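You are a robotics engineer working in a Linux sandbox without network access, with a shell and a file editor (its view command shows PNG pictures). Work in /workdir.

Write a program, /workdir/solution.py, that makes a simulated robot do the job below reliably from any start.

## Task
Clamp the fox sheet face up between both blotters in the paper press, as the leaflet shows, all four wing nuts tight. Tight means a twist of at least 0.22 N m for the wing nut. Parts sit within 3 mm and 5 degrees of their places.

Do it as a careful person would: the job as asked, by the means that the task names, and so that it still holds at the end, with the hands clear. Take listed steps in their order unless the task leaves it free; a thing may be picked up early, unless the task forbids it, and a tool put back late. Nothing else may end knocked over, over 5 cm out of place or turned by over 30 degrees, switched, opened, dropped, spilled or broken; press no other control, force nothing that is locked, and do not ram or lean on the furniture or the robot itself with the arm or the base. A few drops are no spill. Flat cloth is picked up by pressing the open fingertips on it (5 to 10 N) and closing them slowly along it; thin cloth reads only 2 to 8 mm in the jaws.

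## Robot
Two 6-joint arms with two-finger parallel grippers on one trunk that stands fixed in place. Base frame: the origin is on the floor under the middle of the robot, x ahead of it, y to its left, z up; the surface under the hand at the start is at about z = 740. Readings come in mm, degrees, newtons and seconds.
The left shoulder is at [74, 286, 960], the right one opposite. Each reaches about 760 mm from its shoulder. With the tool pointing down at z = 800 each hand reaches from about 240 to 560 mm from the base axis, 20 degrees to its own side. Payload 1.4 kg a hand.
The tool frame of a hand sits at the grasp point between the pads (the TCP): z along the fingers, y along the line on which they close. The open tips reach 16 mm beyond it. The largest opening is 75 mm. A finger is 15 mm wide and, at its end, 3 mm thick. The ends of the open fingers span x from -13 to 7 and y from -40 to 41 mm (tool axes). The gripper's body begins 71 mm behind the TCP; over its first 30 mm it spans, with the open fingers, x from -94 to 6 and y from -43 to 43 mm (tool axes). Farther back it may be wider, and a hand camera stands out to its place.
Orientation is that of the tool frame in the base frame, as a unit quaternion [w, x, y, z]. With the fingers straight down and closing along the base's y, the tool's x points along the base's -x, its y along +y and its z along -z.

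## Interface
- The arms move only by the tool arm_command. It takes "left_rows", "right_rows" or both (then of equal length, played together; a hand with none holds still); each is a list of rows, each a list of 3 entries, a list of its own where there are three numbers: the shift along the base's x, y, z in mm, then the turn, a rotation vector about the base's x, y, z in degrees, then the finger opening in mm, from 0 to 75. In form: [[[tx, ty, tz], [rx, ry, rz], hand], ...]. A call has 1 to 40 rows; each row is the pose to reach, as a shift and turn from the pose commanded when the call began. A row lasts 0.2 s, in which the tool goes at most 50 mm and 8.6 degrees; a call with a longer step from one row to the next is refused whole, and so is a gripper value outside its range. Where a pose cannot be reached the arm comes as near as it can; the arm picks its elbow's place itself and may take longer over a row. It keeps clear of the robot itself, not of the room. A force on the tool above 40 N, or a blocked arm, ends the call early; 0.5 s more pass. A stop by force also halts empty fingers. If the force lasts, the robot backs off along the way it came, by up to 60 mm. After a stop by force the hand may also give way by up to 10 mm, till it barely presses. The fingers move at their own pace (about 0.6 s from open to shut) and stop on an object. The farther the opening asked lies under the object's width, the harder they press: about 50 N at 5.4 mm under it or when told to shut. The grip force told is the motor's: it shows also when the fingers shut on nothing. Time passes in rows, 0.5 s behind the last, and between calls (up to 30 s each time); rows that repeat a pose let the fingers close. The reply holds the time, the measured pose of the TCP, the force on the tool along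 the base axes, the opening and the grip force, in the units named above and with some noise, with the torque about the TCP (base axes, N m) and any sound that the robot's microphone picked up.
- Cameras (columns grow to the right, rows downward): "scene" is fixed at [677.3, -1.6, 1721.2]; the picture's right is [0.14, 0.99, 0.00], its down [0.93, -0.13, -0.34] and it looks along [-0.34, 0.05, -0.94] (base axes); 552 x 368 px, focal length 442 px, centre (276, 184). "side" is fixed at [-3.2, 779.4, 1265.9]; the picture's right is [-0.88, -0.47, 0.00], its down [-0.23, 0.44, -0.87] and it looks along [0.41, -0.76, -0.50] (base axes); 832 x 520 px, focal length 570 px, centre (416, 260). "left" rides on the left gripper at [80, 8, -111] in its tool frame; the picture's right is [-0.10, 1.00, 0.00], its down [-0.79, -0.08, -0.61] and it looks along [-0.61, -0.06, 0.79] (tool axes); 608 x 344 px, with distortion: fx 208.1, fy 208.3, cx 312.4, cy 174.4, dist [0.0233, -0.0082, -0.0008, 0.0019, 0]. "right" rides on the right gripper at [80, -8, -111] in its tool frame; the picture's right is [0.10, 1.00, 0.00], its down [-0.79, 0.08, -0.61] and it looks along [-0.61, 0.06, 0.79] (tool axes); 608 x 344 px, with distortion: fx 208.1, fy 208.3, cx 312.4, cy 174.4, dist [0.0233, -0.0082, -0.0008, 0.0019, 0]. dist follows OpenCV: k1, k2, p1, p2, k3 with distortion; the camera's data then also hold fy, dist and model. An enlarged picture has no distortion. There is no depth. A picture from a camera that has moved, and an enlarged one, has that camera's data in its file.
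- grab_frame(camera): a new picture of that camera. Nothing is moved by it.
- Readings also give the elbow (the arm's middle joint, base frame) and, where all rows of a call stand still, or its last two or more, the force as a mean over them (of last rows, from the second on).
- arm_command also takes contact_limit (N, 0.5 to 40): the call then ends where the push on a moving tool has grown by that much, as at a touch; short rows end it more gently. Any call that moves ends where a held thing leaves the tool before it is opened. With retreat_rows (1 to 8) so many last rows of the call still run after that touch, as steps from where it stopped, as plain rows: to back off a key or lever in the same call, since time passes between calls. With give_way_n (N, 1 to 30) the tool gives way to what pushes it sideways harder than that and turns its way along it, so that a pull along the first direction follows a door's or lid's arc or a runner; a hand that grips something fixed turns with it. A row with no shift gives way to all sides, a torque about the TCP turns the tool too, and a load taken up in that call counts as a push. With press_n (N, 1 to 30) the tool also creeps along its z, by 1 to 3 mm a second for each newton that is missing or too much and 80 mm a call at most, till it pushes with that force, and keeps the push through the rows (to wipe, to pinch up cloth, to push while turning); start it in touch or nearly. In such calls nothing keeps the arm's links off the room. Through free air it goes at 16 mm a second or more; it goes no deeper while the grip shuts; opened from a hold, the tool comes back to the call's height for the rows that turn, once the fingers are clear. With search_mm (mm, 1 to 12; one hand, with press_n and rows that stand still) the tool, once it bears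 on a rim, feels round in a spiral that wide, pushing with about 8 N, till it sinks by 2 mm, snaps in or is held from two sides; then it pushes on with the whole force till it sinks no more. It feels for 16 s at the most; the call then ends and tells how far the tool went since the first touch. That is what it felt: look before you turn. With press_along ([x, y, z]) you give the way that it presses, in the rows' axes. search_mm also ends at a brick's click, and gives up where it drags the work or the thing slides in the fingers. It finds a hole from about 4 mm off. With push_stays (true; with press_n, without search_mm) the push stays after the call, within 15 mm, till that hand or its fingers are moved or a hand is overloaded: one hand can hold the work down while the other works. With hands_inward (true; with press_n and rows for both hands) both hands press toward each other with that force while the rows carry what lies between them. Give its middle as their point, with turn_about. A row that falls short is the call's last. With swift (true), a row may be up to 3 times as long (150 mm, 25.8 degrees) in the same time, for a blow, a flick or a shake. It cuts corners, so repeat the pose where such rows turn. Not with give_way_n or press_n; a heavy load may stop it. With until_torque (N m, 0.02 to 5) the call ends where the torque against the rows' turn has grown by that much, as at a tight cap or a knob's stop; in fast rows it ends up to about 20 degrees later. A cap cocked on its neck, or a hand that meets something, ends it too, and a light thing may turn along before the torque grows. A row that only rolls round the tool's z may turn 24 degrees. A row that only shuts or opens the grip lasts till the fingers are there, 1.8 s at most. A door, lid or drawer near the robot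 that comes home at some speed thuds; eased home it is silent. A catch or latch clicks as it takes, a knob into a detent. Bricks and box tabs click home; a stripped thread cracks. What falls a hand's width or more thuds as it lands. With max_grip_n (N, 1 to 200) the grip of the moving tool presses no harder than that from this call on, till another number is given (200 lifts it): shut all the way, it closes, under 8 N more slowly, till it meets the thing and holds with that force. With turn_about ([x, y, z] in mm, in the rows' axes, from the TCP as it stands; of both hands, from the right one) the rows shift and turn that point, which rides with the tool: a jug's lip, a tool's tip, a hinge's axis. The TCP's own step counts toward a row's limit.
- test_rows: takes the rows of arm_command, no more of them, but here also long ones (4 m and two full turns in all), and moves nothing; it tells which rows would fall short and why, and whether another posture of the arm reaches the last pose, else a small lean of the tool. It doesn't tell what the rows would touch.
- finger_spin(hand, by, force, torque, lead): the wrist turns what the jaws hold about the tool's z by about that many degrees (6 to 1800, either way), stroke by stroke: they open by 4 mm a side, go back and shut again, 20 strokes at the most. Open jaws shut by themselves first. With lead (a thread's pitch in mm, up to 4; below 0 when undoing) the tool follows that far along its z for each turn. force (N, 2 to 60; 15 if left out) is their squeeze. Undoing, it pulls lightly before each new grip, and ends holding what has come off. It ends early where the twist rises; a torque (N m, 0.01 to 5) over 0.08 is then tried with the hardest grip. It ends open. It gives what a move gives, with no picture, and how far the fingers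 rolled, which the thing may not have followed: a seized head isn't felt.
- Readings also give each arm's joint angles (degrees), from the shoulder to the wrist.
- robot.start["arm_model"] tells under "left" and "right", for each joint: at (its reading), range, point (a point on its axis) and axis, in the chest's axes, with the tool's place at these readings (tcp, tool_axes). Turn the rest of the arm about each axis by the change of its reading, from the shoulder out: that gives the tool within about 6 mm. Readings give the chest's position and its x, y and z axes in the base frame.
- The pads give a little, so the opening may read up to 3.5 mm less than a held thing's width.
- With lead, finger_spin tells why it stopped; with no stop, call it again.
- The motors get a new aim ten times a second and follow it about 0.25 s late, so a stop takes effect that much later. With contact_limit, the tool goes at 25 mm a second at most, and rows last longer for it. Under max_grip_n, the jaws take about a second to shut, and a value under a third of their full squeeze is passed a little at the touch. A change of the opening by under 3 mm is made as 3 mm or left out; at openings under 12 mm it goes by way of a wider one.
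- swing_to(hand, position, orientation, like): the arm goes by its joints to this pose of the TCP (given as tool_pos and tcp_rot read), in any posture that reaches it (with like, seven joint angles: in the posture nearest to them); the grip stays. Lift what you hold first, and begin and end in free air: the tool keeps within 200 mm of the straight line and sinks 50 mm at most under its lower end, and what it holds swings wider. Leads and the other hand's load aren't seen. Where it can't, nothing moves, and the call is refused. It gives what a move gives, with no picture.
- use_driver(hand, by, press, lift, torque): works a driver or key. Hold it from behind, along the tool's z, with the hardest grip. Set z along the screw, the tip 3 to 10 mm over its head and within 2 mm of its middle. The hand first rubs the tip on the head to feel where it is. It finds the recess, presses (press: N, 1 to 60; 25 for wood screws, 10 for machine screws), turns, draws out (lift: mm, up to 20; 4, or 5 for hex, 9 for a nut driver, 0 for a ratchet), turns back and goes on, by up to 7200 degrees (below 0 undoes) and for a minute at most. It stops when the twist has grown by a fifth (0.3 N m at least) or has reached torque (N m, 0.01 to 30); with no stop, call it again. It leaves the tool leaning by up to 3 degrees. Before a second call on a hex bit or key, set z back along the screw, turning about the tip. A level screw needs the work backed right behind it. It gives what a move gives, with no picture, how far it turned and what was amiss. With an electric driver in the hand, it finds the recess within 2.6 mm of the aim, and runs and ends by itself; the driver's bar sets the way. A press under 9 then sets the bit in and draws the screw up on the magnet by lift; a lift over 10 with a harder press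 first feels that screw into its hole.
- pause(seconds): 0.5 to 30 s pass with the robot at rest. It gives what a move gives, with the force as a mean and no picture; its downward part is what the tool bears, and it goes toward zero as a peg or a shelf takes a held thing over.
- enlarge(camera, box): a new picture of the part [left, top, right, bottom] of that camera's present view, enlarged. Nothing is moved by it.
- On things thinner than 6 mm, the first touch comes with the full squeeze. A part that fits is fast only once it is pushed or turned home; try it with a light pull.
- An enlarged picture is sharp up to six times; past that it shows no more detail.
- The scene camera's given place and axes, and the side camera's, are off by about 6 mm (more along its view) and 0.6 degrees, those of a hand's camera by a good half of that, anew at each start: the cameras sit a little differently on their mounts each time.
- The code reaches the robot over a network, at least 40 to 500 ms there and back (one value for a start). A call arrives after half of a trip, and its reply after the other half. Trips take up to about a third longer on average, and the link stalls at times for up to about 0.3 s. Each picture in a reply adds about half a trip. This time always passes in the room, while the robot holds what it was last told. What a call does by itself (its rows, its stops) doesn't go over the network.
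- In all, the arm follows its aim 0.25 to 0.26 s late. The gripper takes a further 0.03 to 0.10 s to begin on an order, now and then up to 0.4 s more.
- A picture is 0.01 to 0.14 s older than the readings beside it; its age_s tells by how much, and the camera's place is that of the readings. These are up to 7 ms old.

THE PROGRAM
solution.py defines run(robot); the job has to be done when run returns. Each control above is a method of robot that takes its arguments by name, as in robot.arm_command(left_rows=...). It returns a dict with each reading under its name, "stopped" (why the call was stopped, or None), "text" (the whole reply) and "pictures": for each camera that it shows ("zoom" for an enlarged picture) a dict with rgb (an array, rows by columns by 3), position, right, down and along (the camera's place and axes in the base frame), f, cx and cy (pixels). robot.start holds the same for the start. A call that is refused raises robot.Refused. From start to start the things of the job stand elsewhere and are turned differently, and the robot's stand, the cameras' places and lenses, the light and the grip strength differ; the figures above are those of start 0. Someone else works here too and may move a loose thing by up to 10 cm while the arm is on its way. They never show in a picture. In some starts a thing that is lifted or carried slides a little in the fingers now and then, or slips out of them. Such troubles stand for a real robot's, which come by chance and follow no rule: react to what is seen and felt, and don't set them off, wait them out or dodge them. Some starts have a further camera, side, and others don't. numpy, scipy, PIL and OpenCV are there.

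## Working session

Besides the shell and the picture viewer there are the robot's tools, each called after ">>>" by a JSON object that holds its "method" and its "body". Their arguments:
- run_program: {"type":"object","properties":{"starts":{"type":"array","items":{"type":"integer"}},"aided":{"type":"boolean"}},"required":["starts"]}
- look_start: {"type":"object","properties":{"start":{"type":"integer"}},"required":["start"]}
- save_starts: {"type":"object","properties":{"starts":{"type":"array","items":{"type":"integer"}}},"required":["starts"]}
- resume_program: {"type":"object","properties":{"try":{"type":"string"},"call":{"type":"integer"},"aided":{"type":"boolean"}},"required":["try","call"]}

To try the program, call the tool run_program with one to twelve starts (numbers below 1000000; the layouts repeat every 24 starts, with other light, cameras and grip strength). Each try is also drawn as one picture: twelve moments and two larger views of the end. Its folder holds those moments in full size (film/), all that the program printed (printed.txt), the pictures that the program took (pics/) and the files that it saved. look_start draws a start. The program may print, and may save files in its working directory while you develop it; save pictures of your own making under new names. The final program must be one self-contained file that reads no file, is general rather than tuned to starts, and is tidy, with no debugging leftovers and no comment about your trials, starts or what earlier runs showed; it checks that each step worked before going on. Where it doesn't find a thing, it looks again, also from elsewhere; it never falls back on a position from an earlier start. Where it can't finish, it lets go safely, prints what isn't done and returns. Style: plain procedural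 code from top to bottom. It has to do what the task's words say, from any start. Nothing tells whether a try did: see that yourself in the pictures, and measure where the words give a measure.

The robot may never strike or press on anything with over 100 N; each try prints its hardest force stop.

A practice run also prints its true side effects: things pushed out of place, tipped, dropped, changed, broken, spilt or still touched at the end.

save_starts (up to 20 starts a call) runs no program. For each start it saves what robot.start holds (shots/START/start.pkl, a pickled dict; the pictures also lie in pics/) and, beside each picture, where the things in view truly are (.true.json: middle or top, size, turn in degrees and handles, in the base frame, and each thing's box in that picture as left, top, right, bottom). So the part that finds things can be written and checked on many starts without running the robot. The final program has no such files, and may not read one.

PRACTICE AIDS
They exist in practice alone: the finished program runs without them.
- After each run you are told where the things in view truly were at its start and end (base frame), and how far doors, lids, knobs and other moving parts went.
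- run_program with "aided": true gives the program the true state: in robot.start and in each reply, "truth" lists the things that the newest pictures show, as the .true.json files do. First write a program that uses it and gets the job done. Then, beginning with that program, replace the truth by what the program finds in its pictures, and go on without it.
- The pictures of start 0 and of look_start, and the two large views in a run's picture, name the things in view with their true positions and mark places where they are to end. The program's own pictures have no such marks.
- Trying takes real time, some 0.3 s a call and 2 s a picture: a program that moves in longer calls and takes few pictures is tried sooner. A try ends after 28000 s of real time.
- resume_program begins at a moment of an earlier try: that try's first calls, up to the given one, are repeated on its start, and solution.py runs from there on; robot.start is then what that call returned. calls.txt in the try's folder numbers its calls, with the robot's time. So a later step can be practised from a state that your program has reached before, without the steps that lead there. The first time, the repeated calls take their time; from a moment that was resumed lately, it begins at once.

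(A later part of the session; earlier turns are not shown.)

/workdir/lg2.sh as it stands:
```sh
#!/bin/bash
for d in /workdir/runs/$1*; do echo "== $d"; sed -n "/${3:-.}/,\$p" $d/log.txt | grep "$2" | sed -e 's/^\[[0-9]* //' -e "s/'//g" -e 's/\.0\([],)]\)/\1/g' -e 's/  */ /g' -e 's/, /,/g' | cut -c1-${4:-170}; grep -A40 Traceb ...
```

>>> {"method": "run_program", "body": {"starts": [0,3,7,12,5,18], "aided": true}}

```text
start 0: the program crashed; ended at 1770 s after 879 calls; force stops 0; side effects: none; picture: runs/040_start0/film.png
truly, at the start (base frame, mm): press base middle [503.0, 34.0, 776.0], turned -87.0 degrees; blotter middle [483.0, -158.0, 815.0], turned 90.0 degrees; fox sheet middle [483.0, -111.0, 805.0], turned -90.0 degrees; blotter middle [483.0, -208.0, 815.0], turned 90.0 degrees; press plate middle [469.0, 273.0, 767.0], turned -3.0 degrees; spacer washer middle [349.0, 74.0, 752.0], turned 48.0 degrees; spacer washer middle [344.0, 22.0, 752.0], turned -143.0 degrees; spacer washer middle [281.0, 168.0, 752.0], turned 123.0 degrees; spacer washer middle [295.0, 432.0, 752.0], turned 133.0 degrees; wing nut middle [342.0, -73.0, 756.0], turned 87.0 degrees; wing nut middle [326.0, -122.0, 758.0], turned 175.0 degrees; wing nut middle [326.0, -184.0, 758.0], turned -170.0 degrees; wing nut middle [326.0, -246.0, 758.0], turned -155.0 degrees; press drawing board middle [438.0, 100.0, 744.0], turned -90.0 degrees; sheet holder middle [483.0, -160.0, 762.0], turned -90.0 degrees
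truly, at the end (base frame, mm): press base middle [404.0, 441.0, 776.0], turned 30.0 degrees; blotter middle [404.0, 443.0, 771.0], turned 29.0 degrees; fox sheet middle [405.0, 446.0, 772.0], turned 31.0 degrees; blotter middle [402.0, 442.0, 774.0], turned 31.0 degrees; press plate middle [402.0, 441.0, 794.0], turned 30.0 degrees; spacer washer middle [290.0, 488.0, 791.0], turned -175.0 degrees; spacer washer middle [388.0, 317.0, 791.0], turned 85.0 degrees; spacer washer middle [518.0, 393.0, 791.0], turned -137.0 degrees; spacer washer middle [419.0, 563.0, 791.0], turned -163.0 degrees; wing nut middle [290.0, 488.0, 807.0], turned 140.0 degrees; wing nut middle [518.0, 393.0, 805.0], turned 9.0 degrees; wing nut middle [388.0, 318.0, 806.0], turned -56.0 degrees; wing nut middle [419.0, 563.0, 812.0], turned 17.0 degrees; folded shirt middle [403.0, -645.0, 771.0], turned -89.0 degrees; folded shirt middle [413.0, -641.0, 750.0], turned -91.0 degrees
Not done: putting on the nuts, tightening the nuts, sliding the press back to its place (out of the left arm's reach).
Traceback (most recent call last):
  File "solution.py", line 2445, in run
    park(arm)
    ~~~~^^^^^
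  File "solution.py", line 472, in park
    travel_joints(arm, goal)
    ~~~~~~~~~~~~~^^^^^^^^^^^
  File "solution.py", line 413, in travel_joints
    return checked(send(arm, rows))
  File "solution.py", line 393, in checked
    raise Trouble("the arm was stopped: " + reply["stopped"])
<run_path>.Trouble: the arm was stopped: stopped in row 15 (left hand): the held thing left the tool; the commanded pose is now the measured one

start 3: the program ran to its end; ended at 1198 s after 682 calls; force stops 0; side effects: none; picture: runs/040_start3/film.png
truly, at the start (base frame, mm): press base middle [558.0, 150.0, 776.0], turned -90.0 degrees; blotter middle [583.0, -108.0, 815.0], turned 90.0 degrees; fox sheet middle [583.0, -61.0, 805.0], turned -90.0 degrees; blotter middle [583.0, -158.0, 815.0], turned 90.0 degrees; press plate middle [597.0, 409.0, 767.0], turned -86.0 degrees; spacer washer middle [384.0, 523.0, 752.0], turned -89.0 degrees; spacer washer middle [381.0, 188.0, 752.0], turned 137.0 degrees; spacer washer middle [374.0, 273.0, 750.0], turned 17.0 degrees; spacer washer middle [536.0, 539.0, 752.0], turned 101.0 degrees; wing nut middle [426.0, -10.0, 758.0], turned 160.0 degrees; wing nut middle [438.0, -86.0, 756.0], turned 70.0 degrees; wing nut middle [441.0, -143.0, 756.0], turned -55.0 degrees; wing nut middle [426.0, -196.0, 758.0], turned -155.0 degrees; folded shirt middle [503.0, -595.0, 771.0], turned -89.0 degrees; folded shirt middle [513.0, -591.0, 750.0], turned -91.0 degrees
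truly, at the end (base frame, mm): press base middle [448.0, 235.0, 775.0], turned -90.0 degrees; blotter middle [452.0, 233.0, 770.0], turned -92.0 degrees; fox sheet middle [455.0, 232.0, 771.0], turned -92.0 degrees; blotter middle [454.0, 233.0, 773.0], turned -91.0 degrees; press plate middle [449.0, 235.0, 793.0], turned -91.0 degrees; spacer washer middle [351.0, 310.0, 789.0], turned -140.0 degrees; spacer washer middle [350.0, 160.0, 789.0], turned 110.0 degrees; spacer washer middle [547.0, 309.0, 791.0], turned 25.0 degrees; spacer washer middle [546.0, 159.0, 791.0], turned 49.0 degrees; wing nut middle [349.0, 161.0, 805.0], turned 133.0 degrees; wing nut middle [546.0, 309.0, 812.0], turned -87.0 degrees; wing nut middle [442.0, -145.0, 756.0], turned -54.0 degrees; wing nut middle [425.0, -196.0, 758.0], turned -155.0 degrees
Not done: putting on the nuts, tightening the nuts, sliding the press back to its place (a nut does not stand on its stud as it should).

start 7: the program ran to its end; ended at 2274 s after 1326 calls; force stops 0; side effects: press nut1 is still touched; picture: runs/040_start7/film.png
truly, at the start (base frame, mm): press base middle [508.0, 100.0, 776.0], turned -90.0 degrees; blotter middle [533.0, -158.0, 815.0], turned 90.0 degrees; fox sheet middle [533.0, -111.0, 805.0], turned -90.0 degrees; blotter middle [533.0, -208.0, 815.0], turned 90.0 degrees; press plate middle [523.0, 355.0, 767.0], turned -90.0 degrees; spacer washer middle [374.0, 312.0, 752.0], turned 1.0 degrees; spacer washer middle [324.0, 112.0, 750.0], turned 152.0 degrees; spacer washer middle [345.0, 413.0, 752.0], turned -150.0 degrees; spacer washer middle [440.0, 502.0, 749.0], turned 115.0 degrees; wing nut middle [376.0, -60.0, 758.0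], turned 160.0 degrees; wing nut middle [376.0, -122.0, 758.0], turned 175.0 degrees; wing nut middle [365.0, -194.0, 756.0], turned -120.0 degrees; wing nut middle [364.0, -240.0, 756.0], turned -21.0 degrees; folded shirt middle [453.0, -645.0, 771.0], turned -89.0 degrees; press drawing board middle [488.0, 100.0, 744.0], turned -90.0 degrees; folded shirt middle [463.0, -640.0, 750.0], turned -91.0 degrees
truly, at the end (base frame, mm): press base middle [54.0, 587.0, 869.0], turned -13.0 degrees; blotter middle [56.0, 581.0, 867.0], turned -14.0 degrees; fox sheet middle [59.0, 583.0, 866.0], turned -13.0 degrees; blotter middle [53.0, 586.0, 864.0], turned -14.0 degrees; press plate middle [55.0, 604.0, 872.0], turned -13.0 degrees; spacer washer middle [-59.0, 596.0, 921.0], turned 2.0 degrees; spacer washer middle [38.0, 636.0, 755.0], turned -171.0 degrees; spacer washer middle [72.0, 565.0, 989.0], turned 167.0 degrees; spacer washer middle [168.0, 605.0, 823.0], turned 29.0 degrees; wing nut middle [-57.0, 610.0, 926.0], turned 161.0 degrees; wing nut middle [73.0, 579.0, 994.0], turned 38.0 degrees; wing nut middle [39.0, 650.0, 760.0], turned 152.0 degrees; wing nut middle [169.0, 619.0, 828.0], turned -177.0 degrees
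Not done: tightening the nuts, sliding the press back to its place (the fingers did not close on a nut's hub).

start 12: the program crashed; ended at 446 s after 314 calls; force stops 0; side effects: press lid is still touched; picture: runs/040_start12/film.png
truly, at the start (base frame, mm): press base middle [458.0, 200.0, 776.0], turned -90.0 degrees; blotter middle [483.0, -58.0, 815.0], turned 90.0 degrees; fox sheet middle [483.0, -11.0, 805.0], turned -90.0 degrees; blotter middle [483.0, -108.0, 815.0], turned 90.0 degrees; press plate middle [478.0, 549.0, 767.0], turned 30.0 degrees; spacer washer middle [532.0, 332.0, 752.0], turned -164.0 degrees; spacer washer middle [422.0, 333.0, 752.0], turned 34.0 degrees; spacer washer middle [311.0, 481.0, 752.0], turned 90.0 degrees; spacer washer middle [282.0, 570.0, 752.0], turned -98.0 degrees; wing nut middle [326.0, 40.0, 758.0], turned 160.0 degrees; wing nut middle [326.0, -22.0, 758.0], turned 175.0 degrees; wing nut middle [326.0, -84.0, 758.0], turned -170.0 degrees; wing nut middle [333.0, -152.0, 756.0], turned 136.0 degrees; press drawing board middle [438.0, 200.0, 744.0], turned -90.0 degrees; sheet holder middle [483.0, -60.0, 762.0], turned -90.0 degrees; leaflet middle [740.0, 233.0, 873.0], turned -89.0 degrees
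truly, at the end (base frame, mm): press base middle [445.0, 213.0, 776.0], turned -91.0 degrees; blotter middle [445.0, 213.0, 771.0], turned -92.0 degrees; fox sheet middle [445.0, 212.0, 772.0], turned -92.0 degrees; blotter middle [444.0, 214.0, 774.0], turned -92.0 degrees; press plate middle [444.0, 214.0, 794.0], turned 89.0 degrees; spacer washer middle [545.0, 285.0, 791.0], turned 107.0 degrees; spacer washer middle [345.0, 141.0, 791.0], turned -79.0 degrees; spacer washer middle [349.0, 290.0, 791.0], turned 50.0 degrees; spacer washer middle [281.0, 571.0, 752.0], turned -98.0 degrees; wing nut middle [325.0, 41.0, 758.0], turned 160.0 degrees; wing nut middle [325.0, -21.0, 758.0], turned 175.0 degrees; wing nut middle [325.0, -83.0, 758.0], turned -170.0 degrees; wing nut middle [334.0, -152.0, 756.0], turned 136.0 degrees; press drawing board middle [437.0, 201.0, 744.0], turned -90.0 degrees; sheet holder middle [482.0, -61.0, 762.0], turned -91.0 degrees; leaflet middle [740.0, 233.0, 873.0], turned -89.0 degrees
solution.py:2136: RuntimeWarning: invalid value encountered in divide
  checked(glide(arm, twisted(start, way * aim / length), speed=6))
  r = _umath_linalg.det(a, signature=signature)
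Traceback (most recent call last):
  File "solution.py", line 2442, in run
    if do_steps(STEPS):
       ~~~~~~~~^^^^^^^
  File "solution.py", line 2433, in do_steps
    attempt(step)
    ~~~~~~~^^^^^^
  File "solution.py", line 2405, in attempt
    return step()
  File "solution.py", line 2288, in put_washers
    bring_press(target)
    ~~~~~~~~~~~^^^^^^^^
  File "solution.py", line 2265, in bring_press
    drag_press(target)
    ~~~~~~~~~~^^^^^^^^
  File "solution.py", line 2136, in drag_press
    checked(glide(arm, twisted(start, way * aim / length), speed=6))
            ~~~~~^^^^^^^^^^^^^^^^^^^^^^^^^^^^^^^^^^^^^^^^^^^^^^^^^^
  File "solution.py", line 439, in glide
    return send(arm, joint_rows(arm, glide_route(arm, poses), speed), opening, **options)
                                     ~~~~~~~~~~~^^^^^^^^^^^^
  File "solution.py", line 428, in glide_route
    d = between(here, T)
  File "solution.py", line 86, in between
    return np.r_[B[:3, 3] - A[:3, 3], turn_of(B[:3, :3] @ A[:3, :3].T)]
                                      ~~~~~~~^^^^^^^^^^^^^^^^^^^^^^^^^
  File "solution.py", line 44, in turn_of
    return Rotation.from_matrix(R).as_rotvec(degrees=True)
           ~~~~~~~~~~~~~~~~~~~~^^^
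  File "scipy/spatial/transform/_rotation.pyx", line 1159, in scipy.spatial.transform._rotation.Rotation.from_matrix
numpy.linalg.LinAlgError: SVD did not converge

start 5: the program ran to its end; ended at 383 s after 375 calls; force stops 0; side effects: none; picture: runs/040_start5/film.png
truly, at the start (base frame, mm): press base middle [560.0, 167.0, 776.0], turned -91.0 degrees; blotter middle [583.0, -58.0, 815.0], turned 90.0 degrees; fox sheet middle [583.0, -11.0, 805.0], turned -90.0 degrees; blotter middle [583.0, -108.0, 815.0], turned 90.0 degrees; press plate middle [584.0, 480.0, 767.0], turned -96.0 degrees; spacer washer middle [385.0, 338.0, 752.0], turned 45.0 degrees; spacer washer middle [393.0, 550.0, 752.0], turned -98.0 degrees; spacer washer middle [392.0, 230.0, 752.0], turned 52.0 degrees; spacer washer middle [422.0, 598.0, 750.0], turned 114.0 degrees; wing nut middle [426.0, 40.0, 758.0], turned 160.0 degrees; wing nut middle [426.0, -22.0, 758.0], turned 175.0 degrees; wing nut middle [426.0, -84.0, 758.0], turned -170.0 degrees; wing nut middle [426.0, -146.0, 758.0], turned -155.0 degrees; folded shirt middle [503.0, -544.0, 771.0], turned -89.0 degrees; folded shirt middle [513.0, -540.0, 750.0], turned -91.0 degrees; press drawing board middle [538.0, 200.0, 744.0], turned -90.0 degrees
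truly, at the end (base frame, mm): press base middle [560.0, 167.0, 776.0], turned -91.0 degrees; blotter middle [561.0, 167.0, 771.0], turned -92.0 degrees; fox sheet middle [560.0, 167.0, 772.0], turned -93.0 degrees; blotter middle [560.0, 167.0, 774.0], turned -91.0 degrees; press plate middle [561.0, 166.0, 794.0], turned -91.0 degrees; spacer washer middle [385.0, 338.0, 752.0], turned 45.0 degrees; spacer washer middle [393.0, 550.0, 752.0], turned -98.0 degrees; spacer washer middle [392.0, 230.0, 752.0], turned 52.0 degrees; spacer washer middle [422.0, 599.0, 750.0], turned 114.0 degrees; wing nut middle [426.0, 40.0, 758.0], turned 160.0 degrees; wing nut middle [426.0, -22.0, 758.0], turned 175.0 degrees; wing nut middle [426.0, -84.0, 758.0], turned -170.0 degrees; wing nut middle [426.0, -146.0, 758.0], turned -155.0 degrees
Not done: putting on the washers, putting on the nuts, tightening the nuts, sliding the press back to its place (there is no place where a hand reaches all four studs).

start 18: the program ran to its end; ended at 1198 s after 796 calls; force stops 0; side effects: none; picture: runs/040_start18/film.png
truly, at the start (base frame, mm): press base middle [508.0, 150.0, 776.0], turned -90.0 degrees; blotter middle [533.0, -108.0, 815.0], turned 90.0 degrees; fox sheet middle [533.0, -61.0, 805.0], turned -90.0 degrees; blotter middle [533.0, -158.0, 815.0], turned 90.0 degrees; press plate middle [523.0, 405.0, 767.0], turned -90.0 degrees; spacer washer middle [342.0, 367.0, 752.0], turned -121.0 degrees; spacer washer middle [503.0, 537.0, 752.0], turned 112.0 degrees; spacer washer middle [324.0, 220.0, 750.0], turned -84.0 degrees; spacer washer middle [393.0, 529.0, 752.0], turned -25.0 degrees; wing nut middle [378.0, 5.0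, 756.0], turned 72.0 degrees; wing nut middle [376.0, -72.0, 758.0], turned 175.0 degrees; wing nut middle [376.0, -134.0, 758.0], turned -170.0 degrees; wing nut middle [376.0, -196.0, 758.0], turned -155.0 degrees; folded shirt middle [453.0, -595.0, 771.0], turned -89.0 degrees; folded shirt middle [463.0, -590.0, 750.0], turned -91.0 degrees; sheet holder middle [533.0, -110.0, 762.0], turned -90.0 degrees
truly, at the end (base frame, mm): press base middle [441.0, 225.0, 776.0], turned -91.0 degrees; blotter middle [442.0, 225.0, 771.0], turned -93.0 degrees; fox sheet middle [445.0, 220.0, 772.0], turned -94.0 degrees; blotter middle [446.0, 226.0, 774.0], turned -92.0 degrees; press plate middle [442.0, 225.0, 794.0], turned -92.0 degrees; spacer washer middle [542.0, 297.0, 791.0], turned -148.0 degrees; spacer washer middle [342.0, 152.0, 791.0], turned 34.0 degrees; spacer washer middle [538.0, 147.0, 791.0], turned -84.0 degrees; spacer washer middle [346.0, 302.0, 791.0], turned -81.0 degrees; wing nut middle [374.0, 6.0, 756.0], turned 72.0 degrees; wing nut middle [345.0, 302.0, 807.0], turned -101.0 degrees; wing nut middle [373.0, -131.0, 758.0], turned -170.0 degrees; wing nut middle [373.0, -193.0, 758.0], turned -155.0 degrees
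Not done: putting on the nuts, tightening the nuts, sliding the press back to its place (a nut does not stand on its stud as it should).
```

```bash
cd /workdir && ./lg2.sh 040 'TROUBLE\|snapshot\|DRAG\|MOVE\|WASHER\|NUT \|>>' . 150 | grep -v 'snapshot trouble' | awk '!/TIGHTEN/' | head -230
```

```text
== /workdir/runs/040_start0
#52] snapshot cal
#72] snapshot laid0
#178] snapshot laid1
#218] snapshot laid2
#262] snapshot sheets
#287] snapshot plate
#287] WASHER left [278.9 151.35 752.07] 320 11 2 -45.82
#316] WASHER left [344.14 6.2 752.17] 220 11 1 -31.84
#336] WASHER left [348.45 58.28 752.25] 0 22 0 -20.24
#338] TROUBLE put_washers Trouble(a part is not where it was seen)
#355] WASHER left [324.44 1.75 752.13] 320 22 0 -20.20
#386] DRAG left [ 0.5 0. -0.87] [-80. 108. 0. 0. 0. 0.]
#411] DRAG left [ 0.17 0. -0.98] [-56. 24. 0. 0. 0. 0.]
#435] DRAG left [ 0.17 0. -0.98] [-48. 36. 0. 0. 0. 0.]
#460] WASHER left [289.39 415.31 752.09] 40 22 3 -29.66
#497] snapshot washers
#497] DRAG left [ 0.17 0. -0.98] [-48. 24. 0. 0. 0. 0.]
#521] DRAG left [ 0.09 0. -1. ] [-32. 48. 0. 0. 0. 0.]
#542] NUT left [ 328.15 -138.27 747.91] 0 2
#622] snapshot down1
#622] MOVE right [332.76 -90.88 755.63] 89.95 0 -13 44 [385.07 -24.84 769.66]
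#638] NUT left [386.64 -23.67 746.32] 180 0
#714] snapshot down2
#714] MOVE right [ 329.07 -200.39 747.92] 0.67 0 5 5 [389.31 -21.29 765.55]
#729] NUT left [391.67 -21.46 748.18] 0 1
#787] TROUBLE put_nuts Trouble(a nut does not stand on its stud as it should)
#821] snapshot down3
#821] MOVE right [ 328.29 -260.51 747.92] 0.32 0 5 5 [389.26 -21.36 765.5 ]
#836] NUT left [390.89 -19.05 748.15] 180 3
#866] TROUBLE put_nuts Trouble("out of the left arms reach")
#868] TROUBLE put_nuts Trouble("out of the left arms reach")
#870] TROUBLE put_nuts Trouble("out of the left arms reach")
#872] TROUBLE put_nuts Trouble("out of the left arms reach")
#874] TROUBLE put_nuts Trouble("out of the left arms reach")
#876] TROUBLE put_nuts Trouble("out of the left arms reach")
#878] TROUBLE put_nuts Trouble("out of the left arms reach")
#879] >> arm_command heard: thud | stopped in row 15 (left hand): the held thing left the tool; the commanded pose is now the measured one
<run_path>.Trouble: the arm was stopped: stopped in row 15 (left hand): the held thing left the tool; the commanded pose is now the measured one
== /workdir/runs/040_start12
#56] snapshot cal
#77] snapshot laid0
#97] snapshot laid1
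#137] snapshot laid2
#159] snapshot sheets
#182] snapshot plate
#182] WASHER left [532.72 321.76 752.32] 80 11 0 -3.99
#203] WASHER left [422.78 322.34 752.14] 80 11 2 -31.61
#230] WASHER left [310.46 469.73 752.32] 40 11 1 -6.82
#260] DRAG left [-0.09 0. -1. ] [-88. 60. 0. 0. 0. 0.]
#285] DRAG left [ 0. 0. -1.] [-80. 60. 0. 0. 0. 0.]
#310] DRAG left [ 0. 0. -1.] [0. 0. 0. 0. 0. 0.]
numpy.linalg.LinAlgError: SVD did not converge
== /workdir/runs/040_start18
#54] snapshot cal
#78] snapshot laid0
#163] snapshot laid1
#209] snapshot laid2
#263] snapshot sheets
#298] snapshot plate
#298] WASHER left [494.86 538.81 751.87] 40 11 2 -32.72
#327] WASHER left [384.97 529.07 751.96] 40 11 1 -12.02
#352] WASHER left [336.64 367.17 749.76] 20 22 0 -7.47
#382] MOVE left [320.59 219.64 749.4 ] 40.84 180 17 -25 [396.03 370.05 767.48]
#398] DRAG left [ 0.34 0. -0.94] [-80. 48. 0. 0. 0. 0.]
#422] DRAG left [ 0.17 0. -0.98] [-56. 36. 0. 0. 0. 0.]
#443] WASHER left [388.99 366.75 754.05] 20 22 3 -21.42
#468] snapshot washers
#468] DRAG left [ 0.17 0. -0.98] [-56. 24. 0. 0. 0. 0.]
#489] DRAG left [ 0.17 0. -0.98] [-48. 24. 0. 0. 0. 0.]
#514] DRAG left [ 0.09 0. -1. ] [-32. 12. 0. 0. 0. 0.]
#534] DRAG left [ 0.09 0. -1. ] [-24. 24. 0. 0. 0. 0.]
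#555] DRAG left [ 0. 0. -1.] [-24. 12. 0. 0. 0. 0.]
#575] DRAG left [ 0. 0. -1.] [-16. 24. 0. 0. 0. 0.]
#596] DRAG left [ 0. 0. -1.] [-8. 12. 0. 0. 0. 0.]
#615] NUT left [376.05 -71.08 747.92] 0 1
#645] TROUBLE put_nuts Trouble(a nut does not stand on its stud as it should)
#662] TROUBLE put_nuts Trouble(a nut does not stand on its stud as it should)
#678] TROUBLE put_nuts Trouble(a nut does not stand on its stud as it should)
#694] TROUBLE put_nuts Trouble(a nut does not stand on its stud as it should)
#745] TROUBLE put_nuts Trouble(a nut does not stand on its stud as it should)
#762] TROUBLE put_nuts Trouble(a nut does not stand on its stud as it should)
#779] TROUBLE put_nuts Trouble(a nut does not stand on its stud as it should)
#795] TROUBLE put_nuts Trouble(a nut does not stand on its stud as it should)
== /workdir/runs/040_start3
#53] snapshot cal
#75] snapshot laid0
#115] snapshot laid1
#135] snapshot laid2
#180] snapshot sheets
#227] TROUBLE lay_plate Trouble(the plate does not go on the studs)
#285] snapshot plate
#285] WASHER left [375.36 198.67 752.13] 0 11 2 -28.36
#310] WASHER left [374.94 533.97 749.39] 40 11 1 -9.16
#331] MOVE left [364.38 283.14 749.35] 34.98 180 17 -19 [406.72 397.07 768.09]
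#349] DRAG left [ 0.5 0. -0.87] [-112. 72. 0. 0. 0. 0.]
#374] WASHER left [400.74 395.74 754.09] 20 11 0 2.05
#405] WASHER left [527.02 552.15 749.25] 20 22 3 -15.34
#435] snapshot washers
#435] NUT left [422.5 1.63 747.88] 180 2
#467] TROUBLE put_nuts Trouble(a nut does not stand on its stud as it should)
#482] DRAG left [ 0. 0. -1.] [-8. 12. 0. 0. 0. 0.]
#541] snapshot down1
#541] MOVE right [425.6 -68.39 755.75] 87.14 0 -13 44 [400.9 -8.22 769.31]
#559] NUT left [398.66 -12.57 750.85] 0 0
#590] TROUBLE put_nuts Trouble(a nut does not stand on its stud as it should)
#606] TROUBLE put_nuts Trouble(a nut does not stand on its stud as it should)
#621] TROUBLE put_nuts Trouble(a nut does not stand on its stud as it should)
#636] TROUBLE put_nuts Trouble(a nut does not stand on its stud as it should)
#651] TROUBLE put_nuts Trouble(a nut does not stand on its stud as it should)
#666] TROUBLE put_nuts Trouble(a nut does not stand on its stud as it should)
#681] TROUBLE put_nuts Trouble(a nut does not stand on its stud as it should)
== /workdir/runs/040_start5
#54] snapshot cal
#75] snapshot laid0
#167] snapshot laid1
#206] snapshot laid2
#224] snapshot sheets
#249] snapshot plate
#249] TROUBLE put_washers Trouble(there is no place where a hand reaches all four studs)
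#267] TROUBLE put_washers Trouble(there is no place where a hand reaches all four studs)
#285] TROUBLE put_washers Trouble(there is no place where a hand reaches all four studs)
#303] TROUBLE put_washers Trouble(there is no place where a hand reaches all four studs)
#321] TROUBLE put_washers Trouble(there is no place where a hand reaches all four studs)
#339] TROUBLE put_washers Trouble(there is no place where a hand reaches all four studs)
#357] TROUBLE put_washers Trouble(there is no place where a hand reaches all four studs)
#375] TROUBLE put_washers Trouble(there is no place where a hand reaches all four studs)
== /workdir/runs/040_start7
#57] snapshot cal
#77] snapshot laid0
#121] snapshot laid1
#167] snapshot laid2
#189] snapshot sheets
#224] snapshot plate
#224] WASHER left [335.05 421.94 751.93] 20 11 2 -37.83
#226] TROUBLE put_washers Trouble(a part is not where it was seen)
#245] WASHER left [361.39 350.95 752.11] 80 11 2 -37.62
#270] WASHER left [364.48 321.3 751.98] 0 11 1 -18.56
#306] MOVE left [315.35 121.64 749.41] 41.96 180 23 -19 [393.14 344.87 767.92]
#324] DRAG left [ 0.42 0. -0.91] [-96. 72. 0. 0. 0. 0.]
#348] WASHER left [388.24 347.19 753.33] 0 22 0 -9.37
#379] DRAG left [ 0.17 0. -0.98] [-56. 24. 0. 0. 0. 0.]
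#407] DRAG left [ 0.17 0. -0.98] [-40. 36. 0. 0. 0. 0.]
#431] DRAG left [ 0.09 0. -1. ] [-32. 24. 0. 0. 0. 0.]
#451] DRAG left [ 0.09 0. -1. ] [-24. 36. 0. 0. 0. 0.]
#473] DRAG left [ 0. 0. -1.] [-16. 12. 0. 0. 0. 0.]
#492] DRAG left [ 0. 0. -1.] [-16. 12. 0. 0. 0. 0.]
#512] DRAG left [ 0. 0. -1.] [-16. 12. 0. 0. 0. 0.]
#532] DRAG left [ 0. 0. -1.] [-16. 12. 0. 0. 0. 0.]
#554] DRAG left [ 0. 0. -1.] [-8. 12. 0. 0. 0. 0.]
#573] MOVE left [429.43 511.01 749.48] 29.86 0 -19 11 [382. 363.14 768.61]
#591] TROUBLE put_washers Trouble(the washers are not all on)
#608] WASHER left [383.04 361.72 752.01] 20 22 3 -21.12
#643] snapshot washers
#643] DRAG left [ 0. 0. -1.] [-8. 12. 0. 0. 0. 0.]
#664] NUT left [365.5 -46.67 747.78] 180 1
#738] snapshot down1
#738] NUT right [ 365.6 -108.48 747.9 ] 0 2
#835] snapshot down2
#835] MOVE right [ 365.89 -183. 755.6 ] 92.94 180 41 -28 [392.08 -0.28 771.43]
#851] NUT left [390.14 -0.1 747.66] 180 0
#927] snapshot down3
#927] MOVE right [ 360.4 -217.84 755.65] 89.30 0 -13 44 [383.93 -0.02 769.57]
#944] NUT left [387.28 2.8 746.29] 180 3
#1032] snapshot down4
#1117] TROUBLE tighten_nuts Trouble(a nut does not stand on its stud as it should)
#1140] >> arm_command stopped in row 10 (left hand): the torque grew by the amount asked; the commanded pose is now the measured one
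#1149] TROUBLE tighten_nuts Trouble("the fingers did not close on a nuts hub")
#1166] >> arm_command stopped in row 10 (left hand): the torque grew by the amount asked; the commanded pose is now the measured one
#1175] TROUBLE tighten_nuts Trouble("the fingers did not close on a nuts hub")
#1192] >> arm_command stopped in row 11 (left hand): the torque grew by the amount asked; the commanded pose is now the measured one
#1202] >> arm_command stopped in row 11 (left hand): the torque grew by the amount asked; the commanded pose is now the measured one
#1215] TROUBLE tighten_nuts Trouble("the fingers did not close on a nuts hub")
#1232] >> arm_command stopped in row 10 (left hand): the torque grew by the amount asked; the commanded pose is now the measured one
#1241] TROUBLE tighten_nuts Trouble("the fingers did not close on a nuts hub")
#1258] >> arm_command stopped in row 10 (left hand): the torque grew by the amount asked; the commanded pose is now the measured one
#1268] TROUBLE tighten_nuts Trouble("the fingers did not close on a nuts hub")
#1285] >> arm_command stopped in row 10 (left hand): the torque grew by the amount asked; the commanded pose is now the measured one
#1295] TROUBLE tighten_nuts Trouble("the fingers did not close on a nuts hub")
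#1314] >> arm_command stopped in row 10 (left hand): the torque grew by the amount asked; the commanded pose is now the measured one
#1325] TROUBLE tighten_nuts Trouble("the fingers did not close on a nuts hub")
```

View /workdir/runs/040_start7/film.png

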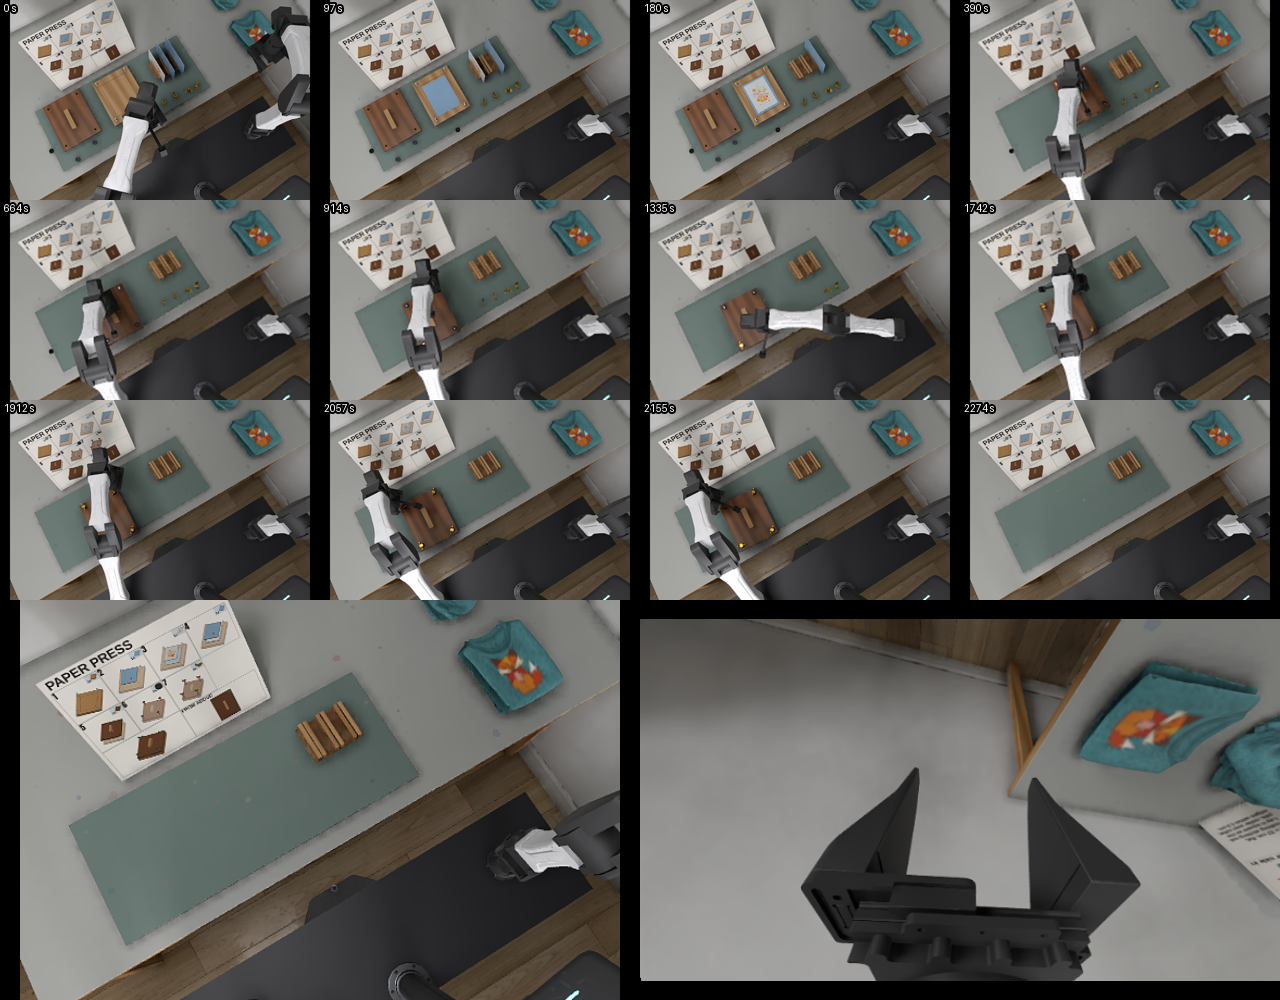

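```bash
cd /workdir && ./lg2.sh 040_start18 'TRUE\|DRAG\|drag\|press\|gap ' 'snapshot sheets' 230 | head -90
```

```text
== /workdir/runs/040_start18
#268] gap 21.80 22.00
#298] TRUE [508,150] -90.00 [(otter,[-1,1,-5],-1,0),(otter,[-1,0,-2],-1,0),(plate,[-1,0,18],0,0)]
#305] gap 19.10 22
#333] gap 19.10 22
#358] gap 20.60 22
#390] gap 20.60 22
#398] DRAG left [ 0.34 0. -0.94] [-80. 48. 0. 0. 0. 0.]
#404] gap 21.80 22.00
#405] drag 30.00 8.60 2.00 [ 0.17 0.28 2.91 -1.51 -4.5 -0.58] [ 7.4 -3.5 -1.1]
#406] drag 38.60 13.57 3.50 [ 0.27 0.44 3.88 -1.9 -5.19 -0.53] [ 5.6 -4.1 -0.7]
#407] drag 43.57 17.59 5.00 [ 0.87 1.44 4.9 -2.24 -5.63 -0.7 ] [ 3.5 -4.9 -0.4]
#408] drag 47.59 20.72 6.50 [ 1.2 2. 6.37 -2.4 -5.95 -0.61] [ 7.6 -4.9 -0.1]
#409] drag 50.72 22.77 8.00 [ 1.44 2.4 7.24 -2.45 -6.41 -0.5 ] [ 5.5 -6.3 1. ]
#410] drag 52.77 21.49 9.50 [ 1.55 2.59 8.12 -2.7 -7.05 -0.54] [ 7.4 -6.8 3.8]
#411] drag 51.49 20.09 11.00 [ 1.66 2.77 8.93 -2.84 -7.36 -0.56] [ 5.6 -5.8 3.6]
#412] drag 50.09 18.55 12.50 [ 1.82 3.03 10.23 -2.84 -7.32 -0.65] [ 6.1 -6.3 4.8]
#413] drag 48.55 17.02 14.00 [ 1.93 3.21 11.33 -2.97 -7.6 -0.68] [ 7.2 -7.1 6.5]
#414] drag 47.02 15.67 15.50 [ 2.1 3.51 12.08 -3. -7.68 -0.66] [ 4.7 -6. 8.4]
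#415] drag 45.67 15.22 16.00 [ 2.16 3.6 12.5 -2.9 -7.42 -0.74] [ 4.8 -4.8 8.1]
#416] drag 45.22 16.55 16.00 [ 2.05 3.42 11.45 -2.82 -7.09 -0.63] [ 6.6 -7.4 9.5]
#417] drag 46.55 17.27 16.00 [ 2.05 3.42 10.98 -2.82 -7.1 -0.63] [ 7.1 -7.1 9.6]
#422] 130_press [-1.34 -0.66 0. -0. -0. -0.08] 0.73
#422] DRAG left [ 0.17 0. -0.98] [-56. 36. 0. 0. 0. 0.]
#426] gap 21.80 22.00
#427] drag 30.00 3.42 2.00 [ 0.5 0.78 2.3 -2.01 -5.22 -0.5 ] [ 5.9 -5.7 -0.4]
#428] drag 33.42 5.24 3.50 [ 0.87 1.35 3.31 -2.26 -5.64 -0.53] [ 4.5 -4.6 -0.4]
#429] drag 35.24 5.75 5.00 [ 1.12 1.74 4.32 -2.38 -6.17 -0.65] [ 6.1 -5.5 1.3]
#430] drag 35.75 4.56 6.50 [ 1.34 2.08 4.81 -2.63 -6.58 -0.68] [ 6.9 -6.4 3.3]
#431] drag 34.56 3.29 8.00 [ 1.58 2.45 5.53 -2.66 -6.76 -0.57] [ 5.5 -8.1 3.9]
#432] drag 33.29 1.91 9.50 [ 1.8 2.8 6.47 -2.79 -6.94 -0.58] [ 4.9 -6.2 4.3]
#433] drag 31.91 0.66 11.00 [ 2.12 3.3 7.36 -2.92 -6.89 -0.6 ] [ 3.2 -6.7 5.3]
#434] drag 30.66 -0.60 12.50 [ 2.32 3.61 8.46 -3.04 -7.3 -0.69] [ 6.1 -7.5 6.9]
#435] drag 29.40 -1.82 14.00 [ 2.5 3.89 8.97 -3.07 -7.36 -0.53] [ 4.7 -7.6 6.3]
#436] drag 28.18 -2.92 15.50 [ 2.39 3.72 9.71 -3.3 -7.42 -0.75] [ 6.5 -8.3 9.2]
#437] drag 27.08 -3.83 16.00 [ 2.48 3.86 10.29 -3.24 -7.05 -0.61] [ 5.3 -6.4 8.5]
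#438] drag 26.17 -1.94 16.00 [ 2.38 3.71 9.22 -3.01 -6.73 -0.59] [ 7.3 -7.5 8.7]
#443] 132_press [ 0.25 -1.28 0. -0. -0. 0.28] 0.73
#451] gap 19.90 22
#468] TRUE [478,172] -91.00 [(otter,[-1,0,-5],-1,0),(otter,[1,0,-2],-1,0),(plate,[-1,0,18],0,0),(asher,[99,73,15],-59,0),(asher,[-98,-74,15],-54,0),(asher,[97,-76,15],8,0),(asher,[-97,75,15],12,0)]
#468] DRAG left [ 0.17 0. -0.98] [-56. 24. 0. 0. 0. 0.]
#472] gap 21.80 22.00
#473] drag 30.00 2.42 2.00 [ 0.14 0.32 2.44 -1.46 -5.82 -0.36] [ 7.3 -4.8 -0.5]
#474] drag 32.42 5.21 3.50 [ 0.39 0.91 3.2 -1.81 -5.91 -0.27] [ 4.8 -3.7 -0.5]
#475] drag 35.21 4.80 5.00 [ 0.5 1.16 4.16 -1.92 -6.59 -0.25] [ 8. -4.1 1. ]
#476] drag 34.80 3.41 6.50 [ 0.54 1.27 4.76 -2.03 -6.9 -0.26] [ 7.8 -4.1 3.7]
#477] drag 33.41 1.97 8.00 [ 0.72 1.69 5.55 -2.03 -7.22 -0.21] [ 7.2 -4.5 4.7]
#478] drag 31.97 0.40 9.50 [ 0.6 1.4 6.42 -2.23 -7.3 -0.38] [ 5. -2.8 5.6]
#479] drag 30.40 -0.91 11.00 [ 0.62 1.45 7.11 -2.24 -7.14 -0.28] [ 5.6 -4.6 6.2]
#480] drag 29.09 -2.25 12.50 [ 0.8 1.86 8.01 -2.23 -7.46 -0.23] [ 7.8 -5.7 6.9]
#481] drag 27.75 -3.84 14.00 [ 0.77 1.8 9.03 -2.32 -7.43 -0.35] [ 7.3 -4.9 7.7]
#482] drag 26.16 -3.78 15.50 [ 0.86 2. 8.83 -2.21 -7.29 -0.31] [ 8. -4.9 8.9]
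#483] drag 26.22 -4.30 16.00 [ 0.88 2.05 9.21 -2.24 -7.4 -0.3 ] [ 8. -5.7 9.3]
#484] drag 25.70 -5.00 16.00 [ 0.91 2.13 9.77 -2.24 -7.39 -0.36] [ 6.5 -4.8 8.4]
#489] 141_press [ 0.26 -0.71 0. 0. -0. 0.28] 0.67
#489] DRAG left [ 0.17 0. -0.98] [-48. 24. 0. 0. 0. 0.]
#497] gap 21.80 22.00
#498] drag 30.00 6.49 2.00 [ 0.25 0.49 2.46 -1.21 -4.57 -0.42] [ 7.1 -4.5 0. ]
#499] drag 36.49 9.95 3.50 [ 0.55 1.11 3.43 -1.7 -5.6 -0.24] [ 7.6 -5.3 -0.6]
#500] drag 39.95 12.68 5.00 [ 0.83 1.65 4.17 -1.81 -5.93 -0.37] [ 6.6 -4.2 0.4]
#501] drag 42.68 13.48 6.50 [ 1.04 2.09 5.2 -1.93 -6.37 -0.37] [ 8.7 -5.4 1.7]
#502] drag 43.48 12.35 8.00 [ 1.01 2.01 5.93 -2.16 -6.8 -0.4 ] [ 8.1 -6.5 4.4]
#503] drag 42.35 10.94 9.50 [ 1.21 2.41 6.69 -2.16 -7. -0.39] [ 6.5 -5.5 6.2]
#504] drag 40.94 9.33 11.00 [ 1.31 2.62 7.48 -2.28 -7.32 -0.4 ] [ 6.3 -4.8 7.1]
#505] drag 39.33 7.83 12.50 [ 1.41 2.83 8.49 -2.39 -7.63 -0.41] [ 5.1 -5.6 7.6]
#506] drag 37.83 6.39 14.00 [ 1.56 3.12 9.48 -2.51 -7.83 -0.42] [ 6.3 -4.6 7.6]
#507] drag 36.39 5.79 15.50 [ 1.56 3.12 9.72 -2.5 -7.23 -0.42] [ 7.3 -5.6 8.8]
#508] drag 35.79 6.47 16.00 [ 1.56 3.11 9.15 -2.43 -7.12 -0.36] [ 7.8 -5.6 9.8]
#509] drag 36.47 6.67 16.00 [ 1.57 3.15 9.09 -2.43 -7.24 -0.35] [ 8.5 -6.6 10.9]
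#514] 143_press [ 0.82 -0.7 0. 0. -0. 0.48] 0.67
#514] DRAG left [ 0.09 0. -1. ] [-32. 12. 0. 0. 0. 0.]
#518] gap 21.80 22.00
#519] drag 30.00 2.14 2.00 [-0.08 -0.21 2.73 -1.54 -5.91 -0.34] [ 6.3 -4.9 -1. ]
#520] drag 32.14 2.66 3.50 [-0.08 -0.2 2.97 -1.65 -6.47 -0.26] [ 6.7 -2.8 0.5]
#521] drag 32.66 1.33 5.00 [-0.11 -0.29 3.67 -1.86 -6.9 -0.41] [ 8.9 -4.2 2.9]
#522] drag 31.33 -0.39 6.50 [-0.02 -0.04 4.53 -1.95 -7.1 -0.42] [ 5.6 -4.9 4.1]
#523] drag 29.61 -1.95 8.00 [ 0.11 0.3 5.19 -1.94 -7.31 -0.39] [ 3.9 -3.7 4.5]
#524] drag 28.05 -3.41 9.50 [ 0.18 0.49 6. -1.92 -7.29 -0.37] [ 4.4 -4.5 5.4]
#525] drag 26.59 -4.70 11.00 [ 0.23 0.62 6.9 -2. -7.61 -0.48] [ 6.8 -5.6 7.6]
#526] drag 25.30 -6.16 12.50 [ 0.22 0.59 7.55 -2.1 -7.7 -0.52] [ 6.1 -4.7 6.5]
#527] drag 23.84 -7.57 14.00 [ 0.34 0.91 8.26 -1.96 -7.43 -0.46] [ 6.3 -4.9 8.6]
#528] drag 22.43 -7.49 15.50 [ 0.24 0.63 8.4 -2.06 -7.42 -0.46] [ 8.1 -4.8 9.9]
#529] drag 22.51 -7.56 16.00 [ 0.21 0.56 8.42 -2.09 -7.42 -0.49] [ 8.5 -6.3 9.5]
#534] 145_press [ 0.8 0.16 0. 0. -0. 0.28] 0.65
#534] DRAG left [ 0.09 0. -1. ] [-24. 24. 0. 0. 0. 0.]
#539] gap 21.80 22.00
#540] drag 30.00 3.90 2.00 [ 0.85 0.85 2.73 -2.29 -4.8 -0.26] [ 4.6 -5.6 -1.3]
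#541] drag 33.90 6.67 3.50 [ 1.77 1.77 3.31 -2.74 -4.98 -0.98] [ 5.6 -7.2 1.2]
#542] drag 33.94 5.63 5.00 [ 2.19 2.19 3.72 -2.89 -5.13 -1. ] [ 5.2 -7.6 3.4]
#543] drag 33.94 4.70 6.50 [ 2.7 2.7 4.66 -2.94 -5.5 -1. ] [ 6.9 -10.1 5.3]
```

```bash
cd /workdir && ./lg2.sh 040_start3 'TRUE\|DRAG\|drag\|press\|lower\|seat \|hover' 'snapshot sheets' 230 | head -70
```

```text
== /workdir/runs/040_start3
#195] hover [ 2.55 0.17 0.48 0.2 -0.41 0.14] [-0.04 0.2 0.23 -1.01 0.02 -0. ]
#199] hover [-0.33 -0.22 0.73 0.09 0.41 -0.08] [-0.04 0.2 0.23 -1.07 0.06 -0. ]
#200] lower 0.03 [-1.1 -0.3 -0.8]
#201] lower -1.45 [-0.5 -0.3 1.8]
#202] lower -1.24 [-4. 1.9 2. ]
#203] lower -1.65 [-0.7 -0.1 4.2]
#207] hover [ 3.64 -0.16 -0.41 -0.31 0.19 -0. ] [ 0.01 0.29 0.13 -1.09 0.15 -0. ]
#210] hover [-1.81 -0.14 -0.17 -0.06 0.54 -0.01] [ 0.05 0.39 -0.1 -0.91 0.17 -0. ]
#215] hover [ 0.37 -0.05 0.01 0.14 0.05 0.04] [ 0.05 0.39 -0.1 -0.74 0.22 -0. ]
#216] lower 2.57 [ 0.3 -0.3 -0.6]
#217] lower -1.64 [-1.8 0.5 0.7]
#218] lower -1.66 [ 0.2 -0.3 1.3]
#219] lower -3.96 [-1.4 -0.1 1.7]
#222] hover [ 0.02 0.24 0.92 -0.12 0.3 0.25] [ 0.09 0.41 -0.23 -0.54 0.16 0.01]
#223] lower 2.57 [-1.7 0.1 -1.7]
#224] lower -1.04 [-1.3 0.7 -1.4]
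#225] lower -1.78 [ 1.1 -1.4 0.9]
#226] lower -4.08 [-1.7 -0.8 1.6]
#272] hover [ 1.5 -0.67 -0.11 0.08 -0.11 0. ] [ 0.03 0.25 -0.01 -0.7 0.12 0.07]
#276] hover [-0.69 -0.3 -0.29 0.32 0.25 0.03] [ 0.03 0.25 -0.01 -0.93 0.11 0.07]
#277] lower -3.68 [-0.1 -0.5 -3.3]
#278] lower -13.95 [-1.5 -0.1 -3.1]
#278] lower -13.95 [-1.5 -0.1 -3.1]
#280] seat 0.66 [-2.5 0.8 4.6]
#285] TRUE [556,150] -90.00 [(otter,[0,2,-5],-1,0),(otter,[1,0,-2],-1,0),(plate,[0,1,18],1,0)]
#349] DRAG left [ 0.5 0. -0.87] [-112. 72. 0. 0. 0. 0.]
#355] drag 30.00 11.85 2.00 [-0.35 -0.54 2.44 -1.54 -3.44 -0.72] [ 5.3 -4.5 -1.6]
#356] drag 41.85 22.06 3.50 [-0.11 -0.17 3.14 -1.62 -4.03 -0.73] [ 4.7 -3.5 0.2]
#357] drag 52.06 32.27 5.00 [ 0.07 0.12 3.98 -2.12 -4.38 -0.97] [ 6.7 -4.3 -0.3]
#358] drag 62.27 43.67 6.50 [ 0.41 0.64 4.51 -1.97 -4.37 -1.04] [ 4.7 -4.8 0.1]
#359] drag 73.67 53.56 8.00 [ 1.04 1.62 4.63 -2.05 -4.76 -1.05] [ 4.7 -5.4 1.1]
#360] drag 83.56 66.72 9.50 [ 2.19 3.4 4.83 -1.68 -4.64 -0.58] [ 3.9 -3.8 2.7]
#361] drag 96.72 79.76 11.00 [ 2.88 4.48 5.62 -1.56 -5. -0.43] [ 7.3 -4.5 0.2]
#362] drag 109.76 93.38 12.50 [ 4.11 6.4 6.01 -1.49 -5.26 -0.53] [ 6.9 -4.6 1.9]
#363] drag 123.38 105.12 14.00 [ 4.79 7.45 6.49 -1.5 -5.99 -0.29] [ 7.8 -5.9 1.8]
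#364] drag 133.15 122.39 15.50 [ 5.38 8.36 5.24 -0.5 -4.95 0. ] [ 6.6 -5.4 4.8]
#365] drag 133.15 121.92 16.00 [ 5.34 8.3 5.03 -0.5 -4.66 -0.11] [ 4.3 -4. 7. ]
#366] drag 133.15 122.10 16.00 [ 5.3 8.25 5.03 -0.5 -4.66 -0.1 ] [ 4.3 -3. 6.3]
#367] drag 133.15 122.09 16.00 [ 5.28 8.21 5.02 -0.5 -4.55 -0.11] [ 4.1 -2.9 8. ]
#368] drag 133.15 122.18 16.00 [ 5.26 8.18 5.02 -0.5 -4.55 -0.11] [ 5.4 -3.3 8. ]
#369] drag 133.15 122.24 16.00 [ 5.22 8.12 4.71 -0.51 -4.3 -0.11] [ 3.9 -3.8 7.9]
#374] 106_press [-0.18 -0.12 -0. -0. 0. 0.09] 0.72
#435] TRUE [451,228] -90.00 [(otter,[2,1,-5],-1,1),(otter,[4,-1,-2],0,1),(plate,[-1,1,18],0,1),(asher,[-98,75,13],-50,1),(asher,[-98,-75,13],20,1),(asher,[97,75,16],-66,1),(asher,[98,-75,16],-39,1)]
#482] DRAG left [ 0. 0. -1.] [-8. 12. 0. 0. 0. 0.]
#487] drag 14.42 3.68 2.00 [ 0.17 0.11 1.47 -0.53 -1.58 -0.08] [ 4.3 -5.2 1.5]
#488] drag 14.42 4.39 3.22 [ 0.13 0.09 0.95 -0.48 -1.47 -0.08] [ 3.1 -6.2 1.6]
#489] drag 14.42 4.15 4.38 [ 0.6 0.4 1.2 -0.53 -1.58 -0.08] [ 4.4 -6.2 4. ]
#490] drag 14.42 4.50 5.55 [ 0.91 0.61 1.47 -0.82 -1.58 -0.09] [ 4.5 -7.3 4.3]
#491] drag 14.42 4.72 6.70 [ 1.24 0.83 1.52 -0.87 -1.58 -0.09] [ 4.3 -8.1 4.5]
#492] drag 14.42 7.48 7.82 [ 2.15 1.44 1.55 -0.92 -1.46 -0.2 ] [ 2. -7.1 5. ]
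#493] drag 14.42 7.34 8.66 [ 2.42 1.61 1.64 -0.96 -1.54 -0.2 ] [ 4.1 -8.1 5.2]
#494] drag 14.42 8.60 9.52 [ 2.58 1.72 1.82 -1. -1.63 -0.2 ] [ 2.2 -6.8 5.6]
#495] drag 14.42 8.41 10.25 [ 2.94 1.96 2.07 -1.03 -1.58 -0.09] [ 0. -8.4 3.8]
#496] drag 14.42 8.36 11.00 [ 3.04 2.03 2.14 -1.06 -1.77 -0.18] [ 3. -8.8 6.6]
#501] 146_press [-1.23 -2.91 -0. 0. 0. -0.01] 0.69
```

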